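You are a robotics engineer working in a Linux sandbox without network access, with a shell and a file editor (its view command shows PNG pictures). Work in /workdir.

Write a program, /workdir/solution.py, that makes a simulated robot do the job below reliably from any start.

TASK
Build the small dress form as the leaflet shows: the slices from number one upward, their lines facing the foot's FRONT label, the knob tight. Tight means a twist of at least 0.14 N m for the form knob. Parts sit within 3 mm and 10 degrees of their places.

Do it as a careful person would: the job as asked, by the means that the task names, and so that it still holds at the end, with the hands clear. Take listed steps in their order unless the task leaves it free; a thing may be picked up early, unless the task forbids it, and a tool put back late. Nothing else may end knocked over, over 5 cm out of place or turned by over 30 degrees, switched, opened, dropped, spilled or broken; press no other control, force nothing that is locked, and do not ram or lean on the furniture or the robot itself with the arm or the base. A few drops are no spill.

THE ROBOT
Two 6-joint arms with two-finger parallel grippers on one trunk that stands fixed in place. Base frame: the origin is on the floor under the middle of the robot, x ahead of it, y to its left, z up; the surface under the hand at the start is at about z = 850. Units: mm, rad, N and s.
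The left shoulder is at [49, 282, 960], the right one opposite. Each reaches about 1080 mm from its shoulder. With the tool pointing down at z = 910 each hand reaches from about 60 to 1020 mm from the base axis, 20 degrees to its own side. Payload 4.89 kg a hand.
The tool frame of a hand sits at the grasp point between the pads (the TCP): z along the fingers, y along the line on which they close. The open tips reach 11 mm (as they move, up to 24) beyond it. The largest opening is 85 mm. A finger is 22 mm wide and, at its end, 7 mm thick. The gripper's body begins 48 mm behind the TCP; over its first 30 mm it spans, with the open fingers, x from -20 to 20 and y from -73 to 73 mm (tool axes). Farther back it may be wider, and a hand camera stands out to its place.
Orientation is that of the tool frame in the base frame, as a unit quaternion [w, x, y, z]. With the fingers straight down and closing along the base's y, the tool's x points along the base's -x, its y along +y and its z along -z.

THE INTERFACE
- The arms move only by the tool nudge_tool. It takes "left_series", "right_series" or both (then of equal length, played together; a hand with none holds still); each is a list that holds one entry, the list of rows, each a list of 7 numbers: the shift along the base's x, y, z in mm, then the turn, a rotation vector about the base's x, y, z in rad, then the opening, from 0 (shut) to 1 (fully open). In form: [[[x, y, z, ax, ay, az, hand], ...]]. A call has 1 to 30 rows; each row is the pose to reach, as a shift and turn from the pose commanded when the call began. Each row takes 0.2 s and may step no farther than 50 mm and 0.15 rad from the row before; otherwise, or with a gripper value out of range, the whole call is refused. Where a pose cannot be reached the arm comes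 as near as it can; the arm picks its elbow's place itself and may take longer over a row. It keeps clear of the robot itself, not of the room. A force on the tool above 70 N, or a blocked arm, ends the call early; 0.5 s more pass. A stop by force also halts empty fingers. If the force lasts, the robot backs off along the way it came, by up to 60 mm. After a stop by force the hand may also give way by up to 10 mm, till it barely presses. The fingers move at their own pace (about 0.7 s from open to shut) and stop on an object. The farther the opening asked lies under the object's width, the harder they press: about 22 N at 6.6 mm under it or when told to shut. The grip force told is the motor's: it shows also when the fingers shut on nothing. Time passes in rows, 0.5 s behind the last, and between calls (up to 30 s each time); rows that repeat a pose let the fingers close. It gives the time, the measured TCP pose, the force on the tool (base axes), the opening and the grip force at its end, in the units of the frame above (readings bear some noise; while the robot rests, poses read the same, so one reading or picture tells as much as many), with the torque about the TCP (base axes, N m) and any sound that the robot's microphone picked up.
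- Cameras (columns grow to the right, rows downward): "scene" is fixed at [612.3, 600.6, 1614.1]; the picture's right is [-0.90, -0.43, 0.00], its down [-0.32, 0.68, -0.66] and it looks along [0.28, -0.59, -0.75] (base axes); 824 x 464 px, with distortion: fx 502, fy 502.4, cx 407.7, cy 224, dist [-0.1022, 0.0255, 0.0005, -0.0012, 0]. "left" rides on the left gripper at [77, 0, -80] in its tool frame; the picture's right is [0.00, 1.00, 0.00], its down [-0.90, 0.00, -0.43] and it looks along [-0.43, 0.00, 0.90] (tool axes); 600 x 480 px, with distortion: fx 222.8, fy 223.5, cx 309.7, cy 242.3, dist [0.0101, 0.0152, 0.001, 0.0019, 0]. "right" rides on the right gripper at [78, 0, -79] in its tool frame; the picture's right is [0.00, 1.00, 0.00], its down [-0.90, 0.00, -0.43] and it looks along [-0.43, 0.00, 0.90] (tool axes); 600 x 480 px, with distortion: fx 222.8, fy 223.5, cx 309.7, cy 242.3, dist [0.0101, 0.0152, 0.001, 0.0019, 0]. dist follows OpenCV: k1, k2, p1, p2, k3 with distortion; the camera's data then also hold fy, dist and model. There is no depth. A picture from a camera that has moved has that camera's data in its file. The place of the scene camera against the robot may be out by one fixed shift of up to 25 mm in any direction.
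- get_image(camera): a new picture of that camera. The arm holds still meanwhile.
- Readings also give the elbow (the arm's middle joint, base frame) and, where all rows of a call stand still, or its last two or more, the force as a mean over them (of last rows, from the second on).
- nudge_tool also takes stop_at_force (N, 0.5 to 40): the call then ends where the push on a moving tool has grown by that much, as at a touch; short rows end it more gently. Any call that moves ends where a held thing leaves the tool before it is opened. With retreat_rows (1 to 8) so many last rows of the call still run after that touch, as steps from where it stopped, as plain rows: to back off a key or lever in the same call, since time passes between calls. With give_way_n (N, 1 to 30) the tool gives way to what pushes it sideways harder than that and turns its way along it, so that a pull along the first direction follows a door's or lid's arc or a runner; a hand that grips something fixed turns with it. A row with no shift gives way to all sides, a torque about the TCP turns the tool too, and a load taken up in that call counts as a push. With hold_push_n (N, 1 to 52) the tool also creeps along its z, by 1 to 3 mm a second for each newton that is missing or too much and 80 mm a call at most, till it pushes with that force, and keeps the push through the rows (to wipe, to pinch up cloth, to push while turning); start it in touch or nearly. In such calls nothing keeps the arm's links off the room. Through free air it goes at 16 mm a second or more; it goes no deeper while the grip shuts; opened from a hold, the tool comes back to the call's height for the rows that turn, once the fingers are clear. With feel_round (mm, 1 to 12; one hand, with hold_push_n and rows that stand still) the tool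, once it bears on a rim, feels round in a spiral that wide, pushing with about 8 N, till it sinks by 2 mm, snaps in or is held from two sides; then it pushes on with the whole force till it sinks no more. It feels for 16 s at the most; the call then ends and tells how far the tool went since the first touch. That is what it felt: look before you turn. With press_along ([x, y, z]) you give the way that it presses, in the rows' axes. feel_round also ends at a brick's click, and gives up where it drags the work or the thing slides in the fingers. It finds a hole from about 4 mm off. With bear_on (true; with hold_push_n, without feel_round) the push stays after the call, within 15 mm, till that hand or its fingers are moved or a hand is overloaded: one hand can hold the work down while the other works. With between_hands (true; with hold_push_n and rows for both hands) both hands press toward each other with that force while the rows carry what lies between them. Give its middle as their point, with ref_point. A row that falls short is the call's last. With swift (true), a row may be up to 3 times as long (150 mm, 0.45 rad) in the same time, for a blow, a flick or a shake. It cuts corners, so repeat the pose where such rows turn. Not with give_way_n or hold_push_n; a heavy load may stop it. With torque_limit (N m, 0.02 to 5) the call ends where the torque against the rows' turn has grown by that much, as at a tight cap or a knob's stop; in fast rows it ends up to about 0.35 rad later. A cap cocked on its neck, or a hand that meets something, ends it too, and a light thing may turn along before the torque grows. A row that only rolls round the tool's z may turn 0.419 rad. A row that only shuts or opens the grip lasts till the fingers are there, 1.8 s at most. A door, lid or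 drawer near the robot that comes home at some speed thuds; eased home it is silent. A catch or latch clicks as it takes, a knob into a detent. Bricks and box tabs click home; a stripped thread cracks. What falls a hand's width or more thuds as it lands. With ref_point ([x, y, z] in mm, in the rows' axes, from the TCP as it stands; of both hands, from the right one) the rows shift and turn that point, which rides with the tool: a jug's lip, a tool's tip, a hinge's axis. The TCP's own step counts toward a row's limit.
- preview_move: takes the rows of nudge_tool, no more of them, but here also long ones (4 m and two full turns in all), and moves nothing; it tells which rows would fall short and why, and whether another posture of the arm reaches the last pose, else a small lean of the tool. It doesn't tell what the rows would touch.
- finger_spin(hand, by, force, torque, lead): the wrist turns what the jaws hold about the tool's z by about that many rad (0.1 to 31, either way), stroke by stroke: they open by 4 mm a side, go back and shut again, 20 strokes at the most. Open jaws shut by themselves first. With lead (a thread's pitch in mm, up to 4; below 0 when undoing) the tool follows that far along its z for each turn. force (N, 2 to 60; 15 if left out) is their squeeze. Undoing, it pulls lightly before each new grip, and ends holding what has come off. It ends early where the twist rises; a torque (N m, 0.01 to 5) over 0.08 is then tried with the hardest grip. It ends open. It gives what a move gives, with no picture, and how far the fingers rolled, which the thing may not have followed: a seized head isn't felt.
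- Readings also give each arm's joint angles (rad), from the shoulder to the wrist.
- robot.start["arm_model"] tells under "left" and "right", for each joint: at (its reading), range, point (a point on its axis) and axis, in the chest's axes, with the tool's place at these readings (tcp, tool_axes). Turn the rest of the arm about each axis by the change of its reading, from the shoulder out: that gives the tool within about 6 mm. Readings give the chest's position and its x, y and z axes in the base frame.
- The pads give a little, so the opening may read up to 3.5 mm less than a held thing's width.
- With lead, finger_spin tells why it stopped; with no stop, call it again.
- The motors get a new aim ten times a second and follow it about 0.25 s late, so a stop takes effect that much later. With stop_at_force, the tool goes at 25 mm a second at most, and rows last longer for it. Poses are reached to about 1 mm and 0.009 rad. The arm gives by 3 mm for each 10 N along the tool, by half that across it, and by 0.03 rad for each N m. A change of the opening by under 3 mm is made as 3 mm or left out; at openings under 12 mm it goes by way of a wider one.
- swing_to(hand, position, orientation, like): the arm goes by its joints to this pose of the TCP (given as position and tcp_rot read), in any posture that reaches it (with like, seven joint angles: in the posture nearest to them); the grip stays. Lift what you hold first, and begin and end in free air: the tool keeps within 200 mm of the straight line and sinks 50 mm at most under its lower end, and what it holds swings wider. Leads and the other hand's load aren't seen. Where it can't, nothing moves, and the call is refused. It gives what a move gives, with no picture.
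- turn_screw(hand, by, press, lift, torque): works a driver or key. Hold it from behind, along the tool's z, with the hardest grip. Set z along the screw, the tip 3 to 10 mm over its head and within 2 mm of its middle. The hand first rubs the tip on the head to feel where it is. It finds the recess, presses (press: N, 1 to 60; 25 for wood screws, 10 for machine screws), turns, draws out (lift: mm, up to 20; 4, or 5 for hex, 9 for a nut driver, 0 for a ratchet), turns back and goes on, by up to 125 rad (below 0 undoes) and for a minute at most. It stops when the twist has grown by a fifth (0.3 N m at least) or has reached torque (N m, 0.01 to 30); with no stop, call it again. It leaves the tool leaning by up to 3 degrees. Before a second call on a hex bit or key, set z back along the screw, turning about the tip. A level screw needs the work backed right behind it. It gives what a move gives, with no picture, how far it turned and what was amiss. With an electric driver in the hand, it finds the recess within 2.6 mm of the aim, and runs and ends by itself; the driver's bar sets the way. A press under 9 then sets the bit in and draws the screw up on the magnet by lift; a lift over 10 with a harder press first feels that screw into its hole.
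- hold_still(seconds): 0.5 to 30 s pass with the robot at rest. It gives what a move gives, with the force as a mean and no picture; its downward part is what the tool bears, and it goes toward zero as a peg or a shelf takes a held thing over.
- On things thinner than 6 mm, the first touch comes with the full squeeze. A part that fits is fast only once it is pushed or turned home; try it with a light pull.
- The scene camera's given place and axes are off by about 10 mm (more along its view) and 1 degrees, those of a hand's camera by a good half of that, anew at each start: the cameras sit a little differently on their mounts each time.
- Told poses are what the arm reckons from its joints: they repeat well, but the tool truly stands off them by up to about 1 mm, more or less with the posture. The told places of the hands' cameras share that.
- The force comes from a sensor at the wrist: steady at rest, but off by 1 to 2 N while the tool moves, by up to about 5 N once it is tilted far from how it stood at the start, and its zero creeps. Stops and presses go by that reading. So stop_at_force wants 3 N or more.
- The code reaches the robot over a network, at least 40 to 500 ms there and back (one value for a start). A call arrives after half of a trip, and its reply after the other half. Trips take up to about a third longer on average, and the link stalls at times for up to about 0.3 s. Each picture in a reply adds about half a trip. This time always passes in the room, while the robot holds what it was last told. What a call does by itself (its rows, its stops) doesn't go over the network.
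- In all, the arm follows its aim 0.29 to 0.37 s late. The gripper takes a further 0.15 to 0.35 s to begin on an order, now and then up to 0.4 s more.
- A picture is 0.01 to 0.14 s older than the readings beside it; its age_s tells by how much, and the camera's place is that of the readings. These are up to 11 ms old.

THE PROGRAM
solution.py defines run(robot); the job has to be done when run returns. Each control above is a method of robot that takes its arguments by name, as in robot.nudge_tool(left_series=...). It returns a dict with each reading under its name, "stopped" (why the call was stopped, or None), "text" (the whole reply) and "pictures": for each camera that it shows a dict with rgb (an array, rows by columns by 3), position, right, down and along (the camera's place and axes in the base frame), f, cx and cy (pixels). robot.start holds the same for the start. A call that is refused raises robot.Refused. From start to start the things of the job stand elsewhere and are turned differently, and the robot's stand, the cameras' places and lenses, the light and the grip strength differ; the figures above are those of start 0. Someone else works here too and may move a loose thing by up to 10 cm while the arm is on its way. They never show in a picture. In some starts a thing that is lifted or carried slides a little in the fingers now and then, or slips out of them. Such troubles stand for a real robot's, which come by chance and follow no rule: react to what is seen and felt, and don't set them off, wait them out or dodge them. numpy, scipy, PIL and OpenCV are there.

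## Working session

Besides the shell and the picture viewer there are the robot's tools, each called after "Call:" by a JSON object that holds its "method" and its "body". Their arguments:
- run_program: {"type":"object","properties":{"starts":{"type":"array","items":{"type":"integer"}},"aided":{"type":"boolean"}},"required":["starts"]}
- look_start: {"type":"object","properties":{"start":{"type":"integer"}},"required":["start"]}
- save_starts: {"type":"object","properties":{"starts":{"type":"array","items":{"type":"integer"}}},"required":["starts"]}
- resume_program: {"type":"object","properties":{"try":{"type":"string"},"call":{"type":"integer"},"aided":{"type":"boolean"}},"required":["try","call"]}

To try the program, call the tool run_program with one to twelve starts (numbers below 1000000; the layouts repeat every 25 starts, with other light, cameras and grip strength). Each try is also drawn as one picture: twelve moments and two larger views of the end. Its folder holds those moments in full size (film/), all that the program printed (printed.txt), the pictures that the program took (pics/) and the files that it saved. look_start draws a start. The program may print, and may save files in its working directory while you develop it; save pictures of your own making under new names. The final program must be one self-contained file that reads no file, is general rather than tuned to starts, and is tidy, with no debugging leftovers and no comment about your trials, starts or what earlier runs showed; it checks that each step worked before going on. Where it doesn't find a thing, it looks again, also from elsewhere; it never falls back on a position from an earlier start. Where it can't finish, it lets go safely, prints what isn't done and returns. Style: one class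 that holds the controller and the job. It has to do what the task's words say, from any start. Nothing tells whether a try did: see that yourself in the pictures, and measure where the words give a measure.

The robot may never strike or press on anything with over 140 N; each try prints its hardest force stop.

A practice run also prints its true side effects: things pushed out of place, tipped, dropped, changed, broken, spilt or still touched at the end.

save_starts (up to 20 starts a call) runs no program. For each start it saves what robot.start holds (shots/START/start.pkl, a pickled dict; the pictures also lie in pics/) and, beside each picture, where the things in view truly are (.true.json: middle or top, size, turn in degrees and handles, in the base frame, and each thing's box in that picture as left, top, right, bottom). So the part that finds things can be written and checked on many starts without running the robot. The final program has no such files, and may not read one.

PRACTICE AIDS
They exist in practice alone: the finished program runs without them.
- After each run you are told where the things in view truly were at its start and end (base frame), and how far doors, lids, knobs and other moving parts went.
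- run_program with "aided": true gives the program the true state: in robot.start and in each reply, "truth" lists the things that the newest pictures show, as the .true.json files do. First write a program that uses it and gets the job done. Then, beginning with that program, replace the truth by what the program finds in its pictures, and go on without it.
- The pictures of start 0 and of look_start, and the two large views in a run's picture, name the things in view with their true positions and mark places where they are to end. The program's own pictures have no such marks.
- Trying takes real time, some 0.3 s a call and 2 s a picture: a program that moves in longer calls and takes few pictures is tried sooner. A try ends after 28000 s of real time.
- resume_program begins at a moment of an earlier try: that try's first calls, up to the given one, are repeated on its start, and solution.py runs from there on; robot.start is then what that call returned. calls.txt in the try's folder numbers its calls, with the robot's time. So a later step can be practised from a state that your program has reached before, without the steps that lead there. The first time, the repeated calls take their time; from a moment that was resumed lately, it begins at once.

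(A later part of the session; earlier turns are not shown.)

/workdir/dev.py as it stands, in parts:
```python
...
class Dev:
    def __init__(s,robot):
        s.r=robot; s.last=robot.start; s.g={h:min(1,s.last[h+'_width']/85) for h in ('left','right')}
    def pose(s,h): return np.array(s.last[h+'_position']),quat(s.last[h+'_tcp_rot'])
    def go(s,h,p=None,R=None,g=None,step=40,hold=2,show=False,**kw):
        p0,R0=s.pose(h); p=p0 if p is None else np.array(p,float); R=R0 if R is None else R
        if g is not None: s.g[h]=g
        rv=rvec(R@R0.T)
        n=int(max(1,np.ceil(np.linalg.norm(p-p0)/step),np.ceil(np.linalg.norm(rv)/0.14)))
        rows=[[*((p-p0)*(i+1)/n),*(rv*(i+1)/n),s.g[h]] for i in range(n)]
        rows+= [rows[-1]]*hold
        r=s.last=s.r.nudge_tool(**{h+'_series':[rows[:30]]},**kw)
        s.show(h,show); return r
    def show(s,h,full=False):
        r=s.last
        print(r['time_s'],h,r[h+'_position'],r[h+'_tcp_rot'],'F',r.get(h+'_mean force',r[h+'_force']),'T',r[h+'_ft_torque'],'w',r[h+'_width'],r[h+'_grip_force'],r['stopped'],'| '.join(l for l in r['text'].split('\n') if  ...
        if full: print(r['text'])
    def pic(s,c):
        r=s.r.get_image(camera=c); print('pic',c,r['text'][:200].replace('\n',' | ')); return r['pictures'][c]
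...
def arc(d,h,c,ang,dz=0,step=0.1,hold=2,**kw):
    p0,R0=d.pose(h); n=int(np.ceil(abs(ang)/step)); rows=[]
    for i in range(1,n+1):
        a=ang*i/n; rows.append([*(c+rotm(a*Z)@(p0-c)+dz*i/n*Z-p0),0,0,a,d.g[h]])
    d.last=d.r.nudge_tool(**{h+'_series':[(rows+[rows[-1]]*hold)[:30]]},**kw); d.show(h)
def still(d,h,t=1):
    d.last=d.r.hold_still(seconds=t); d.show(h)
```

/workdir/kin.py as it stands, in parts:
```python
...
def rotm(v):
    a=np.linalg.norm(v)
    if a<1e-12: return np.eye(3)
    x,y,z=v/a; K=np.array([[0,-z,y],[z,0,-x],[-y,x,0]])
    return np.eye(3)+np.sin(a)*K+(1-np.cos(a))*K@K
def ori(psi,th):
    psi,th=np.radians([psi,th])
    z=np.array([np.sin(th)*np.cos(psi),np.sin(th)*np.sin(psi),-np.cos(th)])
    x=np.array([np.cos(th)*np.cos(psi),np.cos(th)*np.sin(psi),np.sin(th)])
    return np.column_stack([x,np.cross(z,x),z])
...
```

View /workdir/pics/a.png

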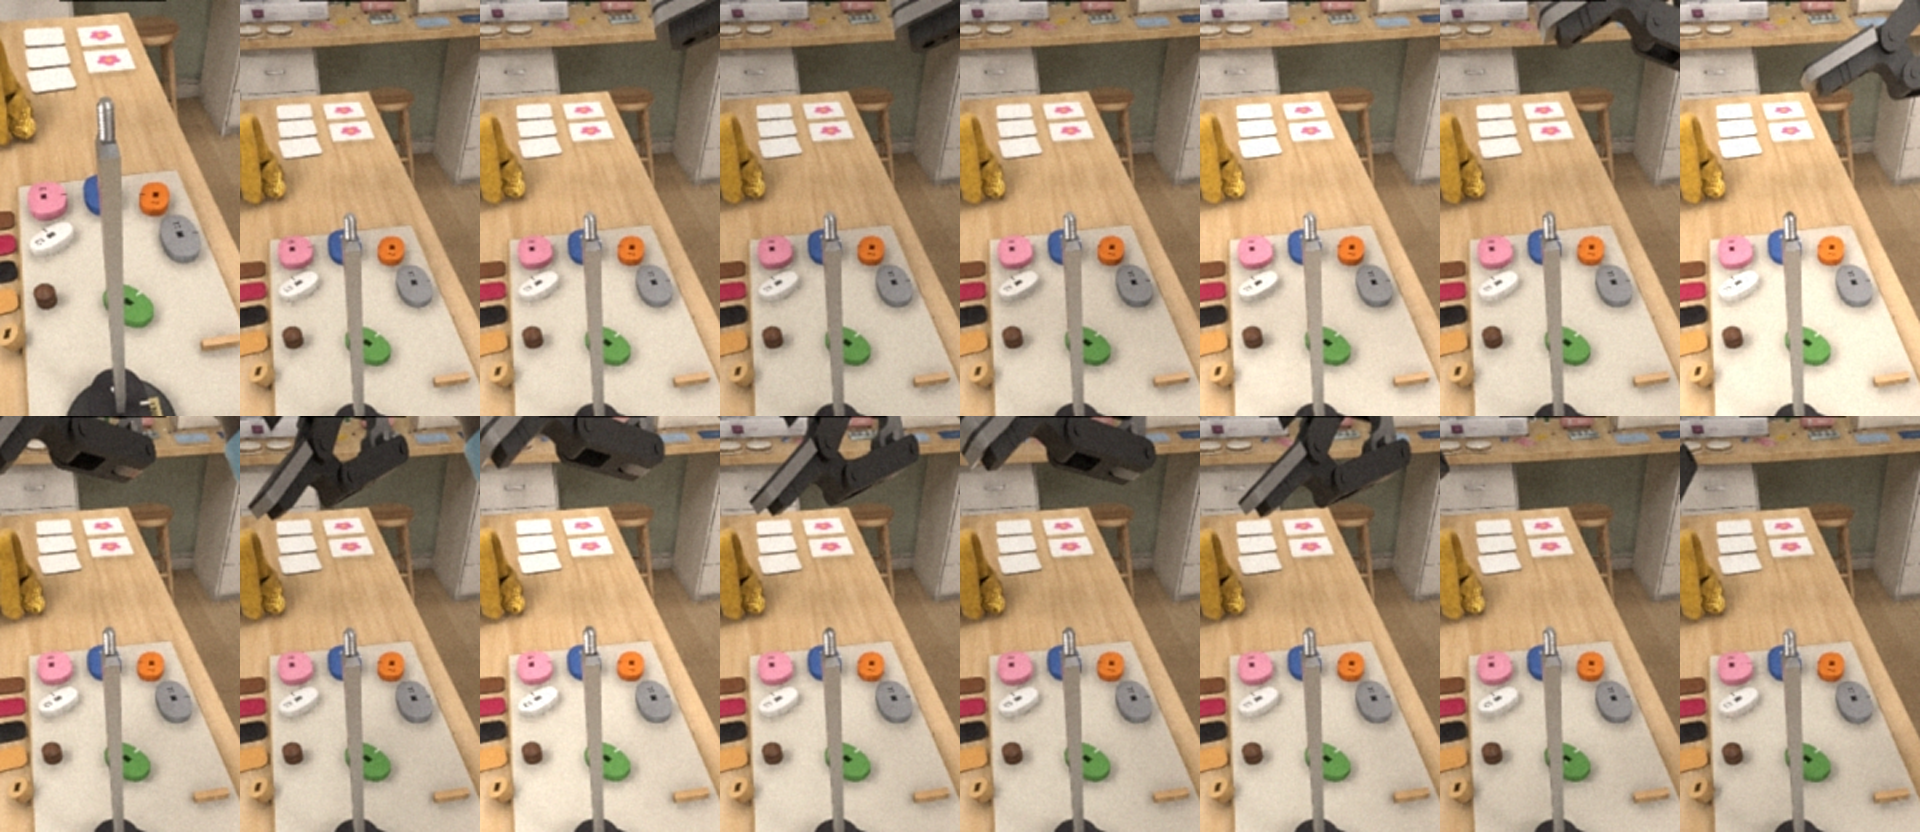

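```bash
cd /workdir; cat e1.py; grep -v ^pic runs/008_start1/log.txt | cut -c1-150 | head -24
```

```text
def run(robot):
    d=Dev(robot); h='right'
    d.go('left',[450,400,1150])
    R=ori(90,30); c=np.array([729.5,-81.5,875.5]); p=c-16.7*R[:,2]
    d.go(h,p+100*Z,R,g=0.35); d.pic(h)
    d.go(h,p+20*Z,R); d.go(h,p,R,step=10)
    d.go(h,p,R,g=0,hold=4); d.go(h,p+40*Z,R,step=15); d.last=robot.hold_still(seconds=1); d.show(h); d.pic(h)
    d.go(h,p+200*Z,R)
    R2=ori(180,-60); S=np.array([855.7,-81.5,893.8])
    p2=S+127*Z-16.7*R2[:,2]
    d.go(h,p2+60*Z,R2); d.go(h,p2+8*Z,R2,step=20); d.pic(h)
    d.go('left',[760,200,1050],ori(-90,20)); d.go('left',[855,20,930],ori(-90,55)); d.pic('left'); d.pic('scene')
    d.last=robot.hold_still(seconds=1); d.show(h)
    d.go(h,p2-8*Z,R2,step=2,stop_at_force=5); d.pic('left')
    d.go(h,p2-35*Z,R2,step=3,stop_at_force=8); d.pic('left')
    d.last=robot.hold_still(seconds=1); d.show(h)
    d.go(h,p2-40*Z,R2,step=2,stop_at_force=20); d.pic('left')
    d.last=robot.hold_still(seconds=1); d.show(h)
    d.go(h,g=0.5,hold=4); d.pic('left')
    d.go(h,d.pose(h)[0]-80*R2[:,2]); d.pic(h)
    d.go('left',[855,20,1150],ori(-90,55)); d.pic('left')
    d.go('left',[700,250,1150],ori(-90,25)); d.go('left',[450,400,1150],ori(180,0))
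    d.go(h,[750,-250,1100],ori(150,0))
    R=ori(90,55); f=np.array([0,1.,0])
    hole=np.array([820.7,-339.4,872.5]); off=np.array([0.85,-8,8.9])
    d.go(h,hole+off+60*Z,R,g=68/85); d.pic(h)
    d.go(h,hole+off+15*Z,R);d.go(h,hole+off,R,step=5,stop_at_force=5); d.pic(h)
    d.go(h,hole+off,R,g=0,hold=4); d.pic(h); d.go(h,hole+off+60*Z,R,step=15); d.pic(h)
    top=np.array([855.7,-81.5,1131+13])
    d.go(h,top+off-90*f+4*Z,R); d.pic(h)
    d.go(h,top+off-60*f+4*Z,R); d.pic(h)
    d.go(h,top+off+4*Z,R,step=20); d.pic(h)
    d.go(h,top+off-9*Z,R,step=2,stop_at_force=4); d.pic(h)
    d.go(h,top+off-25*Z,R,step=2,stop_at_force=6); d.pic(h)
    d.last=robot.hold_still(seconds=1); d.show(h)
2.4 left [450.2, 399.7, 1150.0] [0.0, 0.0, 1.0, 0.0] F [-1.03, 0.59, -0.21] T [0.02, -0.06, 0.01] w 85.0 0.0 None 
6.0 right [729.3, -89.4, 989.8] [-0.185, 0.683, 0.683, 0.181] F [-1.11, 0.03, 1.4] T [-0.09, -0.19, -0.13] w 30.4 0.0 None 
7.7 right [729.7, -90.5, 909.8] [-0.182, 0.682, 0.684, 0.185] F [-0.84, 0.33, 0.76] T [-0.15, -0.16, -0.12] w 30.4 0.2 None 
9.2 right [729.4, -89.6, 890.0] [-0.182, 0.682, 0.684, 0.185] F [-1.58, 0.38, 1.25] T [-0.18, -0.23, -0.14] w 30.4 0.1 None 
11.0 right [729.4, -89.6, 890.1] [-0.185, 0.683, 0.683, 0.181] F [-1.96, -0.01, 1.86] T [-0.14, -0.22, -0.14] w 11.9 30.4 None 
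12.8 right [729.5, -90.1, 929.7] [-0.185, 0.683, 0.683, 0.181] F [-1.72, 0.28, -0.25] T [-0.09, -0.2, -0.14] w 11.9 30.9 None 
14.4 right [729.5, -90.0, 929.6] [-0.184, 0.683, 0.683, 0.182] F [-1.6, 0.23, -0.43] T [-0.06, -0.2, -0.15] w 11.9 30.2 None 
16.7 right [729.5, -90.1, 1090.9] [-0.181, 0.685, 0.681, 0.186] F [-1.82, -0.2, 0.25] T [0.02, -0.24, -0.18] w 11.9 30.8 None 
20.9 right [840.7, -81.9, 1088.1] [0.502, 0.001, 0.865, -0.001] F [0.76, -1.79, 0.36] T [0.05, 0.1, 0.12] w 11.9 31.0 None 
22.6 right [841.5, -80.9, 1037.8] [0.502, 0.001, 0.865, -0.001] F [1.38, -1.84, -0.25] T [0.05, 0.22, 0.12] w 11.9 30.5 None 
26.3 left [760.0, 200.5, 1049.7] [0.123, 0.697, -0.696, 0.122] F [0.0, -0.5, 0.59] T [0.03, -0.08, 0.04] w 85.0 0.0 None 
28.7 left [855.0, 20.2, 930.1] [-0.326, -0.627, 0.627, -0.328] F [0.95, -1.5, 1.95] T [0.23, 0.04, -0.04] w 85.0 0.1 None 
30.6 right [841.6, -80.8, 1037.5] [0.502, 0.001, 0.865, -0.001] F [1.01, -1.93, -0.06] T [0.06, 0.18, 0.13] w 11.9 30.8 None 
33.5 right [842.0, -80.9, 1021.0] [0.499, -0.001, 0.867, 0.0] F [1.0, -2.28, 0.41] T [0.11, 0.19, 0.19] w 11.9 30.8 None 
36.1 right [841.1, -81.4, 1005.6] [0.501, -0.001, 0.865, 0.001] F [0.2, -2.0, 1.1] T [0.09, 0.05, 0.16] w 11.9 30.7 stopped in row 9 (right hand): the
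37.8 right [841.4, -81.3, 1005.7] [0.499, -0.001, 0.866, 0.001] F [0.81, -1.83, 0.25] T [0.08, -0.11, 0.1] w 11.9 31.0 None 
40.2 right [841.3, -81.6, 1005.4] [0.504, 0.001, 0.863, 0.003] F [2.0, -0.5, 0.9] T [0.19, -0.06, 0.15] w 11.9 30.8 stopped in row 9 (right hand): the
41.9 right [841.6, -81.5, 1005.4] [0.503, 0.001, 0.864, 0.002] F [2.06, -1.57, 1.88] T [0.09, -0.09, 0.16] w 11.9 30.8 None 
44.3 right [841.8, -81.6, 1004.3] [0.499, 0.001, 0.866, 0.002] F [1.34, -1.29, 0.83] T [0.01, 0.13, 0.05] w 43.0 0.2 None 
46.0 right [772.2, -82.1, 1044.5] [0.499, 0.001, 0.866, 0.002] F [0.63, -2.23, -0.2] T [0.08, 0.02, 0.1] w 43.0 0.1 None 
48.5 left [854.9, 20.0, 1149.8] [0.326, 0.627, -0.626, 0.328] F [0.55, -0.93, 1.64] T [0.18, 0.08, -0.12] w 85.0 0.1 None 
51.2 left [699.5, 250.0, 1150.4] [-0.155, -0.689, 0.692, -0.153] F [-0.61, 0.41, 0.21] T [0.08, 0.0, -0.01] w 85.0 0.0 None 
54.8 left [450.9, 400.1, 1149.4] [0.002, -0.003, 1.0, -0.001] F [-0.43, 0.2, -0.2] T [0.03, -0.06, 0.01] w 85.0 0.0 None 
57.8 right [750.1, -249.4, 1099.9] [-0.001, 0.255, 0.967, -0.001] F [-1.53, 0.12, 0.06] T [-0.05, -0.12, -0.01] w 43.0 0.1 None 
```

```bash
cd /workdir; python3 - <<'E'
s=open('dev.py').read()
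s=s.replace("s.r=robot; s.last=robot.start;","s.r=robot; s.last=robot.start; s.c={h:s.meas(h) for h in ('left','right')};")
s=s.replace("    def pose(s,h): return","    def pose(s,h): return s.c[h]\n    def upd(s,h,p,R):\n        s.c[h]=s.meas(h) if (s.last['stopped'] or 'out of reach' in s.last['text']) else (p,R)\n    def meas(s,h): return")
s=s.replace("        s.show(h,show); return r","        s.upd(h,p,R); s.show(h,show); return r")
s=s.replace("**kw); d.show(h)\ndef still","**kw); d.upd(h,p0+rows[-1][:3],rotm(ang*Z)@R0); d.show(h)\ndef still")
s=s.replace("'time_s','chest'","'time_s','chest','hardest','stops so'")
open('dev.py','w').write(s)
E
cat > e3.py <<'E'
def run(robot):
    d=Dev(robot); h='right'
    d.go('left',[450,400,1150])
    R=ori(90,30); c=np.array([729.5,-81.5,875.5]); p=c-16.7*R[:,2]
    d.go(h,p+100*Z,R,g=0.35)
    d.go(h,p+20*Z,R); d.go(h,p,R,step=10)
    d.go(h,p,R,g=0,hold=4); d.go(h,p+40*Z,R,step=15)
    d.go(h,p+200*Z,R)
    R2=ori(180,-60); S=np.array([855.7,-81.5,893.8])
    p2=S+127*Z-16.7*R2[:,2]
    d.go(h,p2+60*Z,R2); d.go(h,p2+8*Z,R2,step=20)
    d.go(h,p2-35*Z,R2,step=3,stop_at_force=8)
    d.go(h,g=0.5,hold=4)
    d.go(h,d.pose(h)[0]-100*R2[:,2])
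    d.go(h,[760,-263,1030],ori(180,-40))
    R=ori(180,-40); k=np.array([918.6,-263.4,872.5+1]); p=k-15*R[:,2]
    d.go(h,p+60*Z,R,g=0.5); d.go(h,p+15*Z,R); d.go(h,p+2*Z,R,step=4); d.go(h,p+2*Z,R,g=0,hold=4); d.go(h,p+60*Z,R,step=15)
    t=np.array([855.7,-81.5,1135+16]); p=t-15*R[:,2]
    d.go(h,[800,-250,1170],R); d.go(h,p+12*Z,R,step=20); d.go(h,p+4*Z,R,step=4); d.pic(h)
    d.go('left',[700,200,1150],ori(-90,20)); d.go('left',[870,60,1110],ori(-100,70)); d.pic('left')
    p,R=d.pose(h); c=np.array([855.7,-81.5,0])
    d.go(h,p-[0,0,20],R,step=1,stop_at_force=3); still(d,h); d.pic('left'); d.pic(h)
    d.go(h,d.pose(h)[0]-[0,0,1],R,hold=5); d.pic('left')
    arc(d,h,c,-0.5); d.pic('left'); d.pic(h)
    for k in range(6):
        d.go(h,g=0.5,hold=3); d.pic('left')
        arc(d,h,c,1.2,step=0.14)
        d.go(h,g=0,hold=4)
        arc(d,h,c,-1.2,dz=-0.2,hold=4); d.pic('left')
E
cat kin.py dev.py e3.py > solution.py
```

```text
(no output)
```

Call:
{"method": "run_program", "body": {"starts": [1]}}

```text
start 1: the program ran to its end; ended at 135 s after 70 calls; force stops 0; side effects: none; picture: runs/011_start1/film.png
truly, at the start (base frame, mm): form pole middle [729.0, -86.0, 875.0], turned 0.0 degrees; form stem middle [989.0, 68.0, 860.0], turned -81.0 degrees; hem plate middle [721.0, 107.0, 864.0], turned -1.0 degrees; black cork slice middle [821.0, -338.0, 865.0], turned -90.0 degrees; purple cork slice middle [911.0, 178.0, 865.0], turned -90.0 degrees; blue cork slice middle [822.0, -454.0, 865.0], turned -90.0 degrees; teal cork slice middle [926.0, 296.0, 865.0], turned 28.0 degrees; green cork slice middle [821.0, -233.0, 865.0], turned -54.0 degrees; yellow cork slice middle [730.0, 178.0, 865.0], turned -90.0 degrees;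 orange cork slice middle [748.0, -429.0, 865.0], turned 75.0 degrees; red cork slice middle [730.0, 294.0, 865.0], turned -90.0 degrees; pink cork slice middle [903.0, -454.0, 865.0], turned -90.0 degrees; beige cork slice middle [817.0, 178.0, 865.0], turned -90.0 degrees; grey cork slice middle [732.0, -338.0, 865.0], turned -90.0 degrees; cream cork slice middle [834.0, 290.0, 865.0], turned -74.0 degrees; white cork slice middle [903.0, -368.0, 865.0], turned 35.0 degrees
truly, at the end (base frame, mm): form pole middle [858.0, -80.0, 1001.0], turned 90.0 degrees; form stem middle [989.0, 68.0, 860.0], turned -81.0 degrees; hem plate middle [721.0, 107.0, 864.0], turned -1.0 degrees; black cork slice middle [821.0, -338.0, 865.0], turned -90.0 degrees; blue cork slice middle [822.0, -454.0, 865.0], turned -90.0 degrees; green cork slice middle [818.0, -238.0, 865.0], turned -50.0 degrees; orange cork slice middle [748.0, -429.0, 865.0], turned 75.0 degrees; red cork slice middle [730.0, 294.0, 865.0], turned -90.0 degrees; pink cork slice middle [903.0, -454.0, 865.0], turned -90.0 degrees; grey cork slice middle [732.0, -338.0, 865.0], turned -90.0 degrees; cream cork slice middle [834.0, 290.0, 865.0], turned -74.0 degrees; white cork slice middle [903.0, -368.0, 865.0], turned 35.0 degrees; form neck middle [960.0, -211.0, 863.0], turned -104.0 degrees; brass neck cap middle [925.0, 86.0, 863.0], turned 63.0 degrees; form knob middle [1199.0, -117.0, 864.0], turned 53.0 degrees; dress form foot middle [855.0, -80.0, 876.0], turned -90.0 degrees
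```

```bash
cd /workdir; grep -v ^pic runs/011_start1/log.txt | cut -c1-200 | sed -n 14,44p; python3 -c "
import cv2,glob,numpy as np
f=sorted(glob.glob('runs/011_start1/pics/*left.png'))[1:]
ims=[cv2.resize(cv2.imread(x)[0:260,230:380],None,fx=1.6,fy=1.6,interpolation=cv2.INTER_CUBIC) for x in f][:8]
f=sorted(glob.glob('runs/011_start1/pics/*right.png'))[1:]
r=[cv2.resize(cv2.imread(x)[150:350,210:410],(416,416),interpolation=cv2.INTER_CUBIC) for x in f][:3]
cv2.imwrite('pics/a.png',np.hstack(ims[:5]+r[1:]))"
```

```text
33.2 right [909.2, -263.8, 944.6] [0.341, -0.001, 0.94, -0.001] F [1.22, -2.05, 0.64] T [0.2, 0.19, 0.14] w 43.0 0.0 None 
34.7 right [909.1, -263.7, 899.9] [0.341, -0.001, 0.94, -0.001] F [0.91, -1.47, 0.86] T [0.1, 0.21, 0.07] w 43.0 0.0 None 
36.7 right [909.3, -263.9, 886.9] [0.341, -0.001, 0.94, -0.001] F [0.41, -1.64, -0.04] T [0.13, 0.05, 0.08] w 43.0 0.0 None 
39.1 right [909.3, -263.9, 886.9] [0.341, -0.001, 0.94, -0.001] F [0.32, -1.65, 0.06] T [0.1, 0.06, 0.05] w 26.9 31.1 None 
41.1 right [909.6, -263.5, 945.3] [0.341, -0.001, 0.94, -0.001] F [0.99, -2.24, -0.35] T [0.2, 0.09, 0.11] w 26.9 30.8 None 
43.6 right [799.9, -250.3, 1169.8] [0.341, -0.001, 0.94, -0.001] F [0.06, -2.06, 0.1] T [0.2, 0.04, 0.12] w 26.9 30.9 None 
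46.6 right [846.8, -81.8, 1174.0] [0.341, -0.001, 0.94, -0.001] F [0.43, -2.26, 0.27] T [0.22, 0.04, 0.15] w 26.9 30.6 None 
48.2 right [846.6, -82.3, 1166.8] [0.341, -0.001, 0.94, -0.001] F [0.18, -1.57, 0.57] T [0.1, 0.09, 0.07] w 26.9 31.0 None 
51.9 left [699.7, 200.3, 1150.2] [-0.125, -0.695, 0.697, -0.123] F [-0.21, -0.09, 0.53] T [-0.01, -0.03, 0.01] w 85.0 0.0 None 
54.5 left [870.1, 59.6, 1109.2] [-0.438, -0.526, 0.629, -0.369] F [1.39, -1.58, 2.7] T [0.32, 0.06, -0.29] w 85.0 0.0 None 
57.0 right [846.4, -82.0, 1160.6] [0.341, -0.001, 0.94, -0.001] F [0.9, -1.0, 1.4] T [0.07, 0.17, 0.03] w 26.9 30.4 stopped in row 9 (right hand): the force on the tool changed by as much as was asked
58.5 right [846.5, -82.0, 1160.6] [0.341, -0.001, 0.94, -0.001] F [1.02, -1.17, 1.02] T [0.09, 0.2, 0.03] w 26.9 30.4 None 
60.8 right [846.2, -82.1, 1160.6] [0.342, -0.001, 0.94, 0.0] F [1.01, -1.17, 3.1] T [0.08, 0.16, 0.04] w 26.9 31.2 None 
63.1 right [846.3, -77.5, 1160.6] [0.334, 0.232, 0.91, -0.084] F [0.78, -2.32, 3.54] T [0.2, 0.02, 0.11] w 26.9 31.1 None 
66.2 right [846.1, -77.4, 1160.7] [0.333, 0.232, 0.91, -0.085] F [0.69, -2.2, -0.28] T [0.18, 0.03, 0.1] w 42.7 0.0 None heard: thud
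69.3 right [848.8, -88.0, 1159.6] [0.322, -0.321, 0.883, 0.119] F [-0.62, -0.82, 0.6] T [0.04, -0.02, -0.03] w 42.7 0.0 None 
71.6 right [848.8, -88.0, 1159.7] [0.322, -0.321, 0.883, 0.119] F [-0.72, -1.05, 0.38] T [0.04, -0.06, -0.04] w 0.0 22.4 None 
75.6 right [847.2, -77.0, 1159.2] [0.331, 0.233, 0.911, -0.085] F [0.82, -2.05, -0.63] T [0.15, 0.04, 0.06] w 0.0 22.1 None 
77.9 right [847.2, -77.0, 1159.2] [0.331, 0.233, 0.911, -0.085] F [1.03, -1.86, -0.72] T [0.12, 0.03, 0.04] w 42.3 0.1 None 
81.0 right [848.8, -87.8, 1159.6] [0.322, -0.321, 0.882, 0.12] F [-0.75, -0.55, 0.84] T [-0.03, -0.02, -0.06] w 42.3 0.0 None 
83.4 right [848.8, -87.8, 1159.6] [0.322, -0.321, 0.882, 0.12] F [-0.87, -0.66, 1.03] T [-0.05, 0.0, -0.06] w 0.0 25.4 None 
87.4 right [847.0, -77.7, 1159.3] [0.33, 0.233, 0.911, -0.083] F [0.54, -1.83, -0.17] T [0.12, 0.04, 0.03] w 0.0 25.5 None 
89.7 right [847.0, -77.7, 1159.4] [0.33, 0.233, 0.911, -0.083] F [0.63, -1.59, -0.11] T [0.13, 0.06, 0.03] w 42.3 0.1 None 
92.8 right [848.6, -88.0, 1159.6] [0.322, -0.322, 0.882, 0.118] F [-0.82, -1.12, 0.95] T [0.07, 0.05, 0.04] w 42.3 0.2 None 
95.2 right [848.5, -88.0, 1159.7] [0.322, -0.322, 0.882, 0.118] F [-0.43, -1.84, 1.32] T [0.09, 0.05, 0.05] w 0.0 23.0 None 
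99.2 right [847.0, -77.3, 1159.1] [0.331, 0.233, 0.911, -0.084] F [0.81, -1.82, -0.59] T [0.11, 0.06, 0.03] w 0.0 23.0 None 
101.5 right [847.0, -77.4, 1159.2] [0.331, 0.233, 0.911, -0.084] F [0.99, -1.6, -0.78] T [0.1, 0.06, 0.03] w 42.3 0.1 None 
104.6 right [848.6, -88.0, 1159.1] [0.321, -0.322, 0.883, 0.116] F [-0.39, -0.94, 0.78] T [-0.01, 0.05, -0.01] w 42.3 0.0 None 
106.9 right [848.6, -88.0, 1159.1] [0.321, -0.322, 0.883, 0.116] F [-0.43, -1.24, 1.09] T [0.04, 0.02, 0.0] w 0.0 24.0 None 
110.9 right [846.6, -77.1, 1158.7] [0.332, 0.233, 0.91, -0.084] F [0.81, -1.69, -0.26] T [0.12, 0.09, 0.02] w 0.0 24.0 None 
113.2 right [846.6, -77.1, 1158.7] [0.332, 0.233, 0.91, -0.084] F [0.94, -1.51, -0.18] T [0.12, 0.1, 0.01] w 42.3 0.0 None 
```

View /workdir/pics/a.png

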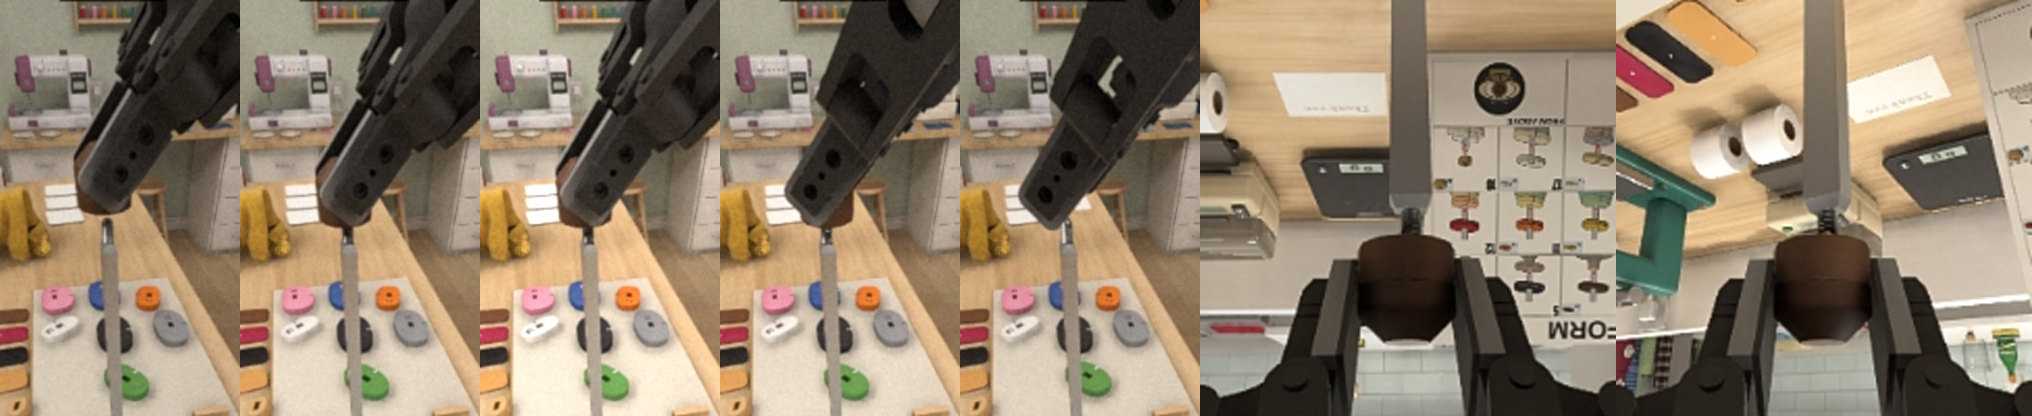

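```bash
cd /workdir; sed -n 18,30p runs/011_start1/calls.txt; cat > e4.py <<'E'
def run(robot):
    d=Dev(robot); h='right'
    d.last=robot.hold_still(seconds=0.5); d.g[h]=0; d.show(h)
    p,R=d.pose(h)
    d.pic('left'); d.pic(h)
    d.go(h,p+30*Z,R)
    d.go(h,p+[-20,0,40],rotm(np.array([1.0,0,0]))@R); d.pic('left')
    d.go(h,p+[-20,20,40],rotm(np.array([1.4,0,0]))@R); d.pic('left')
    d.go(h,p+30*Z,R)
    d.go(h,p+[-1.5,0,0],R,step=10,hold=4); d.pic('left'); d.pic(h)
    d.go(h,p+[-1.5,0,-20],R,step=1,stop_at_force=3); still(d,h); d.pic('left'); d.pic(h)
    d.go(h,hold=5,hold_push_n=8,feel_round=4,press_along=[0,0,-1]); still(d,h); d.pic('left'); d.pic(h)
E
cat kin.py dev.py e4.py > solution.py
```

```text
18 41.1 s nudge_tool
19 43.6 s nudge_tool
20 46.6 s nudge_tool
21 48.2 s nudge_tool
22 48.3 s get_image
23 51.9 s nudge_tool
24 54.5 s nudge_tool
25 54.5 s get_image
26 57.0 s nudge_tool
27 58.5 s hold_still
28 58.6 s get_image
29 58.8 s get_image
30 60.8 s nudge_tool
```

Call:
{"method": "resume_program", "body": {"try": "011_start1", "call": 25}}

```text
start 1: the program ran to its end; ended at 92 s after 20 calls; force stops 0; side effects: form knob is still touched; picture: runs/012_start1/film.png
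truly, at the start (base frame, mm): form pole middle [729.0, -86.0, 875.0], turned 0.0 degrees; form stem middle [989.0, 68.0, 860.0], turned -81.0 degrees; hem plate middle [721.0, 107.0, 864.0], turned -1.0 degrees; black cork slice middle [821.0, -338.0, 865.0], turned -90.0 degrees; purple cork slice middle [911.0, 178.0, 865.0], turned -90.0 degrees; blue cork slice middle [822.0, -454.0, 865.0], turned -90.0 degrees; teal cork slice middle [926.0, 296.0, 865.0], turned 28.0 degrees; green cork slice middle [821.0, -233.0, 865.0], turned -54.0 degrees; yellow cork slice middle [730.0, 178.0, 865.0], turned -90.0 degrees; orange cork slice middle [748.0, -429.0, 865.0], turned 75.0 degrees; red cork slice middle [730.0, 294.0, 865.0], turned -90.0 degrees; pink cork slice middle [903.0, -454.0, 865.0], turned -90.0 degrees; beige cork slice middle [817.0, 178.0, 865.0], turned -90.0 degrees; grey cork slice middle [732.0, -338.0, 865.0], turned -90.0 degrees; cream cork slice middle [834.0, 290.0, 865.0], turned -74.0 degrees; white cork slice middle [903.0, -368.0, 865.0], turned 35.0 degrees
truly, at the end (base frame, mm): form pole middle [855.0, -80.0, 1001.0], turned 90.0 degrees; form stem middle [989.0, 68.0, 860.0], turned -81.0 degrees; hem plate middle [721.0, 107.0, 864.0], turned -1.0 degrees; black cork slice middle [821.0, -338.0, 865.0], turned -90.0 degrees; purple cork slice middle [911.0, 178.0, 865.0], turned -90.0 degrees; blue cork slice middle [822.0, -454.0, 865.0], turned -90.0 degrees; teal cork slice middle [926.0, 296.0, 865.0], turned 28.0 degrees; green cork slice middle [821.0, -233.0, 865.0], turned -54.0 degrees; orange cork slice middle [748.0, -429.0, 865.0], turned 75.0 degrees; red cork slice middle [730.0, 294.0, 865.0], turned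 -90.0 degrees; pink cork slice middle [903.0, -454.0, 865.0], turned -90.0 degrees; beige cork slice middle [817.0, 178.0, 865.0], turned -90.0 degrees; grey cork slice middle [732.0, -338.0, 865.0], turned -90.0 degrees; cream cork slice middle [834.0, 290.0, 865.0], turned -74.0 degrees; white cork slice middle [903.0, -368.0, 865.0], turned 35.0 degrees; form neck middle [960.0, -211.0, 863.0], turned -104.0 degrees
```

```bash
cd /workdir; cat > kv.py <<'E'
import cv2,glob,numpy as np,sys
d=sys.argv[1]; n0=int(sys.argv[2]) if len(sys.argv)>2 else 0
f=[x for x in sorted(glob.glob(d+'/pics/*.png')) if int(x.split('/')[-1][:3])>n0 and 'scene' not in x]
ims=[]
for x in f[:int(sys.argv[3]) if len(sys.argv)>3 else 14]:
    im=cv2.imread(x); im=im[60:200,240:360] if 'left' in x else im[210:350,250:370]
    im=cv2.resize(im,None,fx=2.3,fy=2.3,interpolation=cv2.INTER_CUBIC); im=(255*(im/255.)**0.7).astype(np.uint8); cv2.putText(im,x.split('/')[-1][:-4],(5,20),0,0.6,(0,0,255),2); ims.append(im)
ims+=[ims[0]*0]*(-len(ims)%7)
cv2.imwrite('pics/a.png',np.vstack([np.hstack(ims[i:i+7]) for i in range(0,len(ims),7)]))
E
D=$(ls -d runs/* | tail -1); grep -v ^pic $D/log.txt | cut -c1-330; ls $D/pics | grep png; python3 kv.py $D 0
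```

```text
55.7 right [846.7, -81.8, 1166.6] [0.341, -0.001, 0.94, -0.001] F [0.64, -1.84, -0.13] T [0.17, 0.04, 0.11] w 26.9 30.8 None 
57.4 right [846.5, -81.9, 1196.4] [0.341, -0.001, 0.94, -0.001] F [0.48, -1.98, 0.36] T [0.18, 0.07, 0.11] w 26.9 30.9 None 
60.1 right [826.0, -82.3, 1206.7] [0.298, 0.162, 0.826, 0.449] F [-0.57, -0.6, 1.4] T [-0.17, 0.14, -0.05] w 26.9 30.8 None 
62.0 right [826.3, -62.0, 1206.6] [0.261, 0.218, 0.72, 0.605] F [-0.9, -0.92, 1.8] T [-0.2, 0.11, -0.11] w 26.9 31.0 None 
65.3 right [845.8, -81.9, 1196.4] [0.341, -0.001, 0.94, 0.0] F [0.32, -2.08, 0.16] T [0.15, 0.08, 0.1] w 26.9 30.9 None 
67.7 right [845.1, -82.4, 1167.1] [0.341, -0.001, 0.94, 0.0] F [0.57, -1.43, 0.05] T [0.08, 0.07, 0.04] w 26.9 31.1 None 
70.5 right [845.0, -82.3, 1160.8] [0.341, -0.001, 0.94, 0.0] F [0.7, -1.5, 1.3] T [0.11, 0.12, 0.06] w 26.9 31.2 stopped in row 10 (right hand): the force on the tool changed by as much as was asked; the commanded pose now lies on the row's line, as far along as the tool got stopped in row 10 (right hand): the force on the tool 
72.1 right [845.1, -82.3, 1160.8] [0.341, -0.001, 0.94, 0.0] F [0.85, -1.41, 0.8] T [0.09, 0.13, 0.05] w 26.9 30.8 None 
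89.7 right [844.7, -81.2, 1160.7] [0.345, 0.009, 0.938, -0.003] F [0.43, -1.79, 8.01] T [0.16, -0.03, 0.08] w 26.9 30.8 None the right tool went since the first touch: [0.3, 1.0, 0.0]
91.3 right [844.7, -81.4, 1160.7] [0.345, 0.009, 0.938, -0.002] F [0.4, -1.58, 7.46] T [0.14, -0.03, 0.08] w 26.9 31.2 None 
034_left.png
036_left.png
037_right.png
041_left.png
043_left.png
047_left.png
048_right.png
052_left.png
053_right.png
057_left.png
058_right.png
```

View /workdir/pics/a.png

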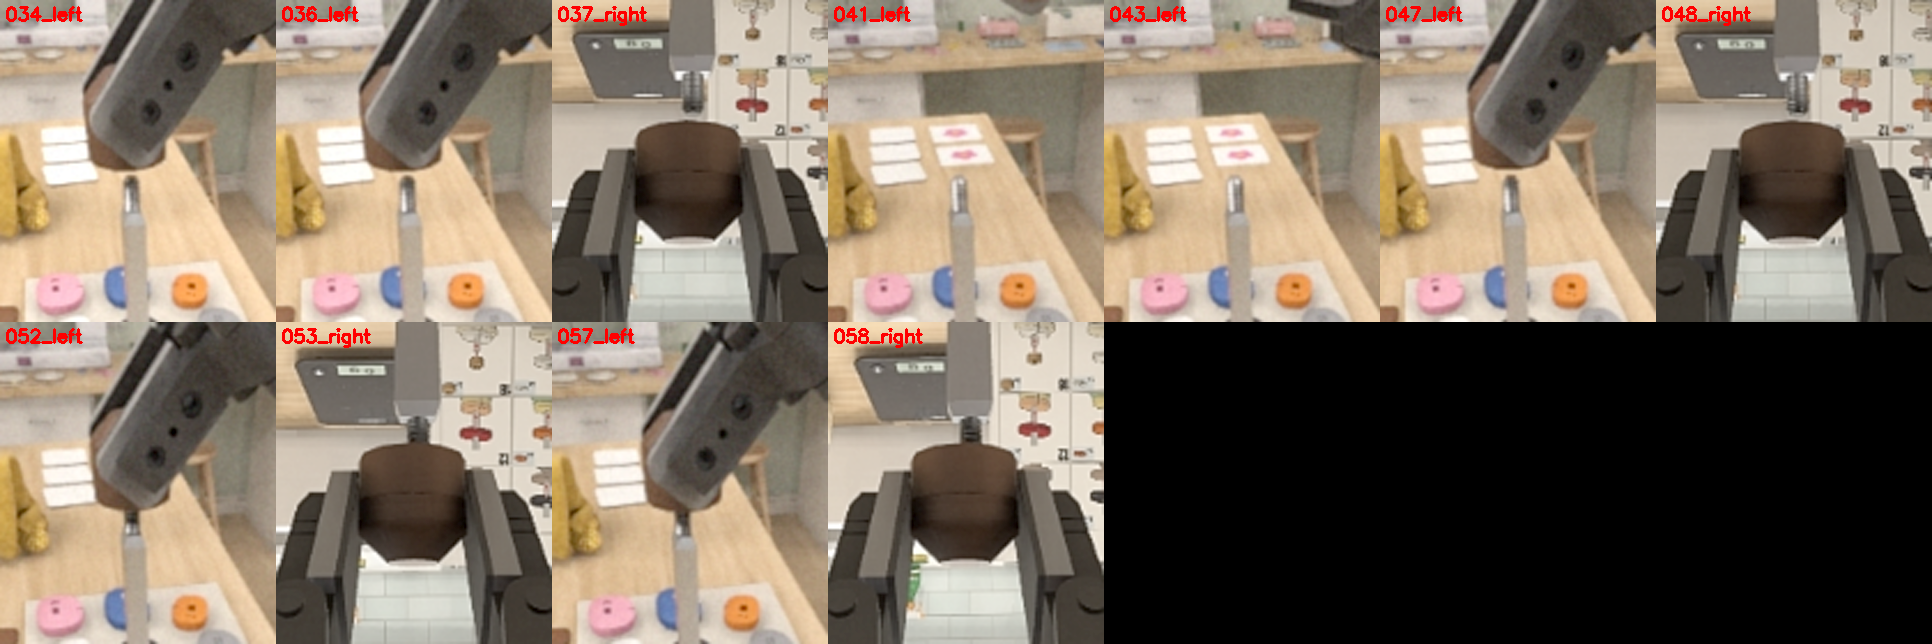

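```bash
cd /workdir; python3 -c "
import cv2,numpy as np
ims=[cv2.imread('runs/012_start1/pics/%s_left.png'%n)[0:130,220:380] for n in ('041','043')]
cv2.imwrite('pics/b.png',np.hstack([(255*(cv2.resize(i,None,fx=4,fy=4,interpolation=cv2.INTER_CUBIC)/255.)**0.55).astype(np.uint8) for i in ims]))"
```

```text
(no output)
```

View /workdir/pics/b.png

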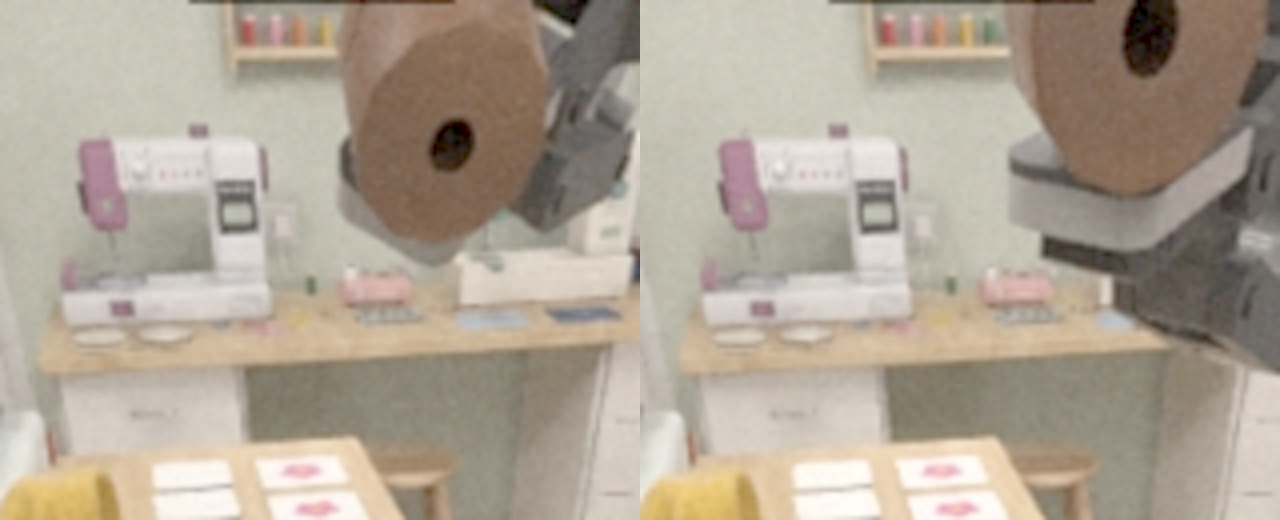

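```bash
cd /workdir; tail -3 runs/012_start1/calls.txt; cat > e4.py <<'E'
def run(robot):
    d=Dev(robot); h='right'
    d.last=robot.hold_still(seconds=0.5); d.g[h]=0; d.show(h)
    p,R=d.pose(h)
    c=p+15*R[:,2]
    arc(d,h,c,0.9); still(d,h); d.pic('left'); d.pic(h)
    for k in range(4):
        arc(d,h,c,-0.5,hold=4); d.pic(h)
    d.pic('left')
    d.go(h,d.pose(h)[0]+6*Z,step=1,hold=4); d.pic('left'); d.pic(h)
E
cat kin.py dev.py e4.py > solution.py
```

```text
43 91.3 s hold_still
44 91.4 s get_image
45 91.5 s get_image
```

Call:
{"method": "resume_program", "body": {"try": "012_start1", "call": 45}}

```text
start 1: the program ran to its end; ended at 111 s after 17 calls; force stops 0; side effects: form knob is still touched; picture: runs/013_start1/film.png
truly, at the start (base frame, mm): form pole middle [729.0, -86.0, 875.0], turned 0.0 degrees; form stem middle [989.0, 68.0, 860.0], turned -81.0 degrees; hem plate middle [721.0, 107.0, 864.0], turned -1.0 degrees; black cork slice middle [821.0, -338.0, 865.0], turned -90.0 degrees; purple cork slice middle [911.0, 178.0, 865.0], turned -90.0 degrees; blue cork slice middle [822.0, -454.0, 865.0], turned -90.0 degrees; teal cork slice middle [926.0, 296.0, 865.0], turned 28.0 degrees; green cork slice middle [821.0, -233.0, 865.0], turned -54.0 degrees; yellow cork slice middle [730.0, 178.0, 865.0], turned -90.0 degrees; orange cork slice middle [748.0, -429.0, 865.0], turned 75.0 degrees; red cork slice middle [730.0, 294.0, 865.0], turned -90.0 degrees; pink cork slice middle [903.0, -454.0, 865.0], turned -90.0 degrees; beige cork slice middle [817.0, 178.0, 865.0], turned -90.0 degrees; grey cork slice middle [732.0, -338.0, 865.0], turned -90.0 degrees; cream cork slice middle [834.0, 290.0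, 865.0], turned -74.0 degrees; white cork slice middle [903.0, -368.0, 865.0], turned 35.0 degrees
truly, at the end (base frame, mm): form pole middle [854.0, -81.0, 1005.0], turned 87.0 degrees; form stem middle [989.0, 68.0, 860.0], turned -81.0 degrees; hem plate middle [721.0, 107.0, 864.0], turned -1.0 degrees; black cork slice middle [821.0, -338.0, 865.0], turned -90.0 degrees; blue cork slice middle [822.0, -454.0, 865.0], turned -90.0 degrees; green cork slice middle [821.0, -233.0, 865.0], turned -54.0 degrees; orange cork slice middle [748.0, -429.0, 865.0], turned 75.0 degrees; red cork slice middle [730.0, 294.0, 865.0], turned -90.0 degrees; pink cork slice middle [903.0, -454.0, 865.0], turned -90.0 degrees; grey cork slice middle [732.0, -338.0, 865.0], turned -90.0 degrees; cream cork slice middle [834.0, 290.0, 865.0], turned -74.0 degrees; white cork slice middle [903.0, -368.0, 865.0], turned 35.0 degrees; form neck middle [960.0, -211.0, 863.0], turned -104.0 degrees; brass neck cap middle [925.0, 86.0, 863.0], turned 63.0 degrees; form knob middle [853.0, -82.0, 1144.0], turned -174.0 degrees; dress form foot middle [855.0, -80.0, 876.0], turned -90.0 degrees
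```

```bash
cd /workdir; D=$(ls -d runs/* | tail -1); grep -v ^pic $D/log.txt | cut -c1-230;  python3 kv.py $D 0
```

```text
92.7 right [845.0, -81.4, 1160.6] [0.345, 0.009, 0.938, -0.002] F [0.4, -1.58, 7.45] T [0.16, -0.03, 0.1] w 26.9 30.8 None 
95.7 right [847.9, -88.8, 1160.3] [0.311, -0.408, 0.846, 0.147] F [-1.16, -0.17, 9.64] T [0.02, -0.12, -0.14] w 26.9 31.0 None 
97.2 right [847.9, -88.8, 1160.3] [0.311, -0.409, 0.845, 0.147] F [-1.33, -0.45, 9.62] T [0.04, -0.13, -0.14] w 26.9 30.8 None 
100.1 right [845.2, -85.0, 1160.5] [0.339, -0.187, 0.92, 0.067] F [-0.09, -1.69, 9.74] T [0.16, 0.04, 0.05] w 26.9 30.4 None 
102.8 right [845.7, -79.8, 1155.9] [0.341, 0.047, 0.939, -0.018] F [0.34, -1.79, 0.5] T [0.17, 0.02, 0.09] w 26.9 31.0 None 
105.5 right [847.1, -75.7, 1155.5] [0.326, 0.278, 0.898, -0.101] F [0.82, -1.97, -0.54] T [0.17, 0.06, 0.08] w 26.9 31.1 None 
107.2 right [848.4, -74.5, 1155.6] [0.307, 0.43, 0.836, -0.151] F [1.3, -1.1, 1.1] T [0.03, -0.1, -0.01] w 26.9 30.6 None right hand out of reach, approached as far as the arm can: row 4 (row 4: joint 3 at its end (1 is at the sho
110.4 right [847.7, -74.7, 1159.7] [0.306, 0.43, 0.836, -0.15] F [0.86, -1.45, -1.53] T [0.15, -0.08, 0.05] w 26.9 30.8 None 
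```

View /workdir/pics/a.png

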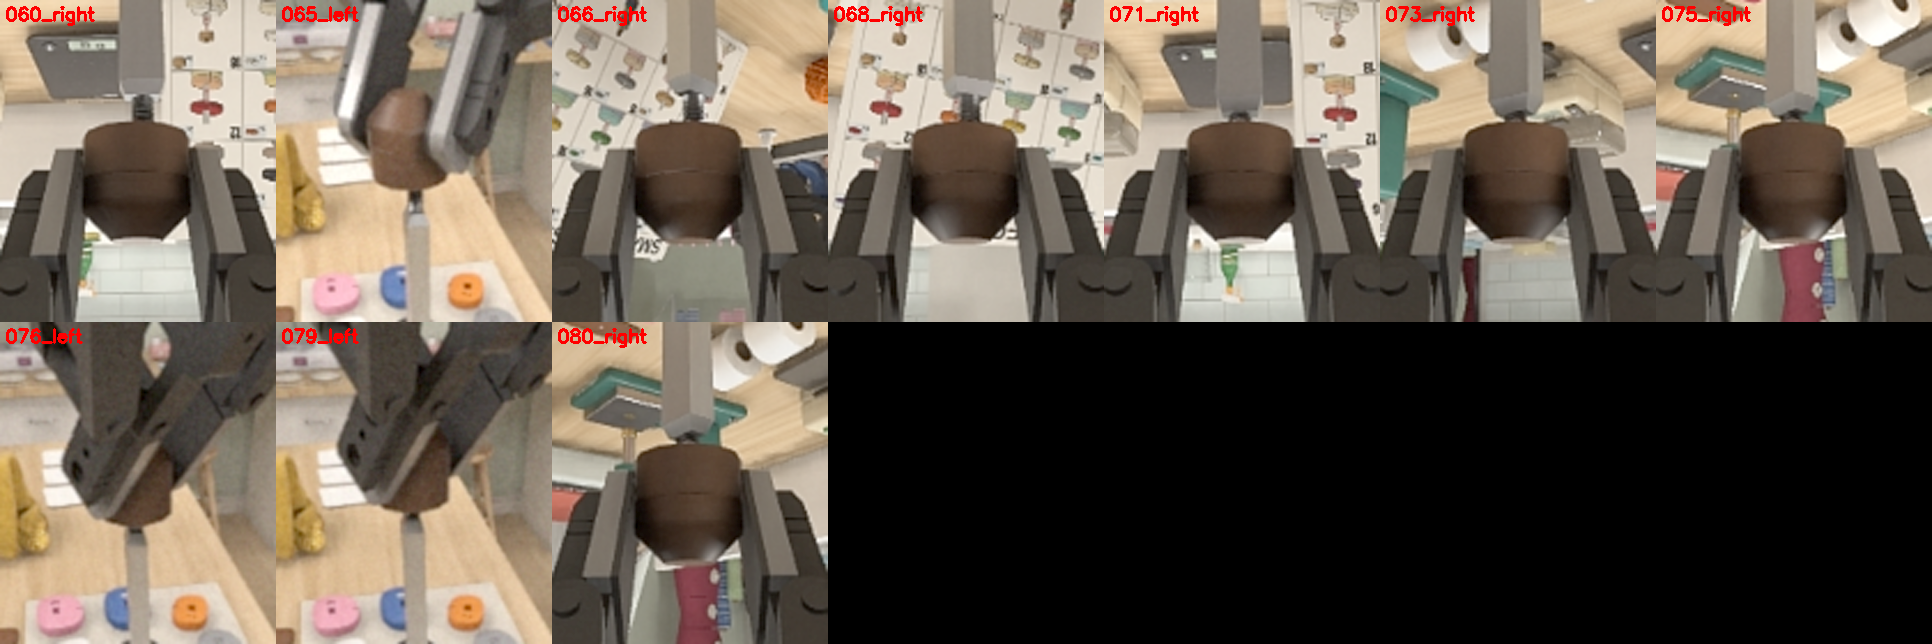

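```bash
cd /workdir; sed -n 44,56p runs/013_start1/calls.txt; cat > e4.py <<'E'
def run(robot):
    d=Dev(robot); h='right'
    d.last=robot.hold_still(seconds=0.5); d.g[h]=0; d.show(h)
    p,R=d.pose(h)
    c=p+15*R[:,2]
    d.go(h,p-10*Z,step=1,stop_at_force=3); still(d,h); d.pic('left')
    p,R=d.pose(h); z=p[2]
    def at(a): 
        M=rotm(a*Z); return c+M@(p-c),M@R
    arc(d,h,c,-0.6,hold=4)
    for k in range(16):
        d.go(h,g=0.5,hold=3)
        arc(d,h,c,1.4,step=0.14)
        if k%2==0: d.pic('left')
        d.go(h,g=0,hold=4)
        arc(d,h,c,-1.4,dz=-0.1,hold=4,torque_limit=0.4)
        if d.last['stopped']: break
    still(d,h); d.pic('left'); d.go(h,g=0.5,hold=4); still(d,h)
    d.go(h,d.pose(h)[0]-60*d.pose(h)[1][:,2]); d.pic('left'); d.pic(h)
E
cat kin.py dev.py e4.py > solution.py
```

```text
44 91.4 s get_image
45 91.5 s get_image
46 92.7 s hold_still
47 95.7 s nudge_tool
48 97.2 s hold_still
49 97.3 s get_image
50 97.5 s get_image
51 100.1 s nudge_tool
52 100.2 s get_image
53 102.8 s nudge_tool
54 102.9 s get_image
55 105.5 s nudge_tool
56 105.6 s get_image
```

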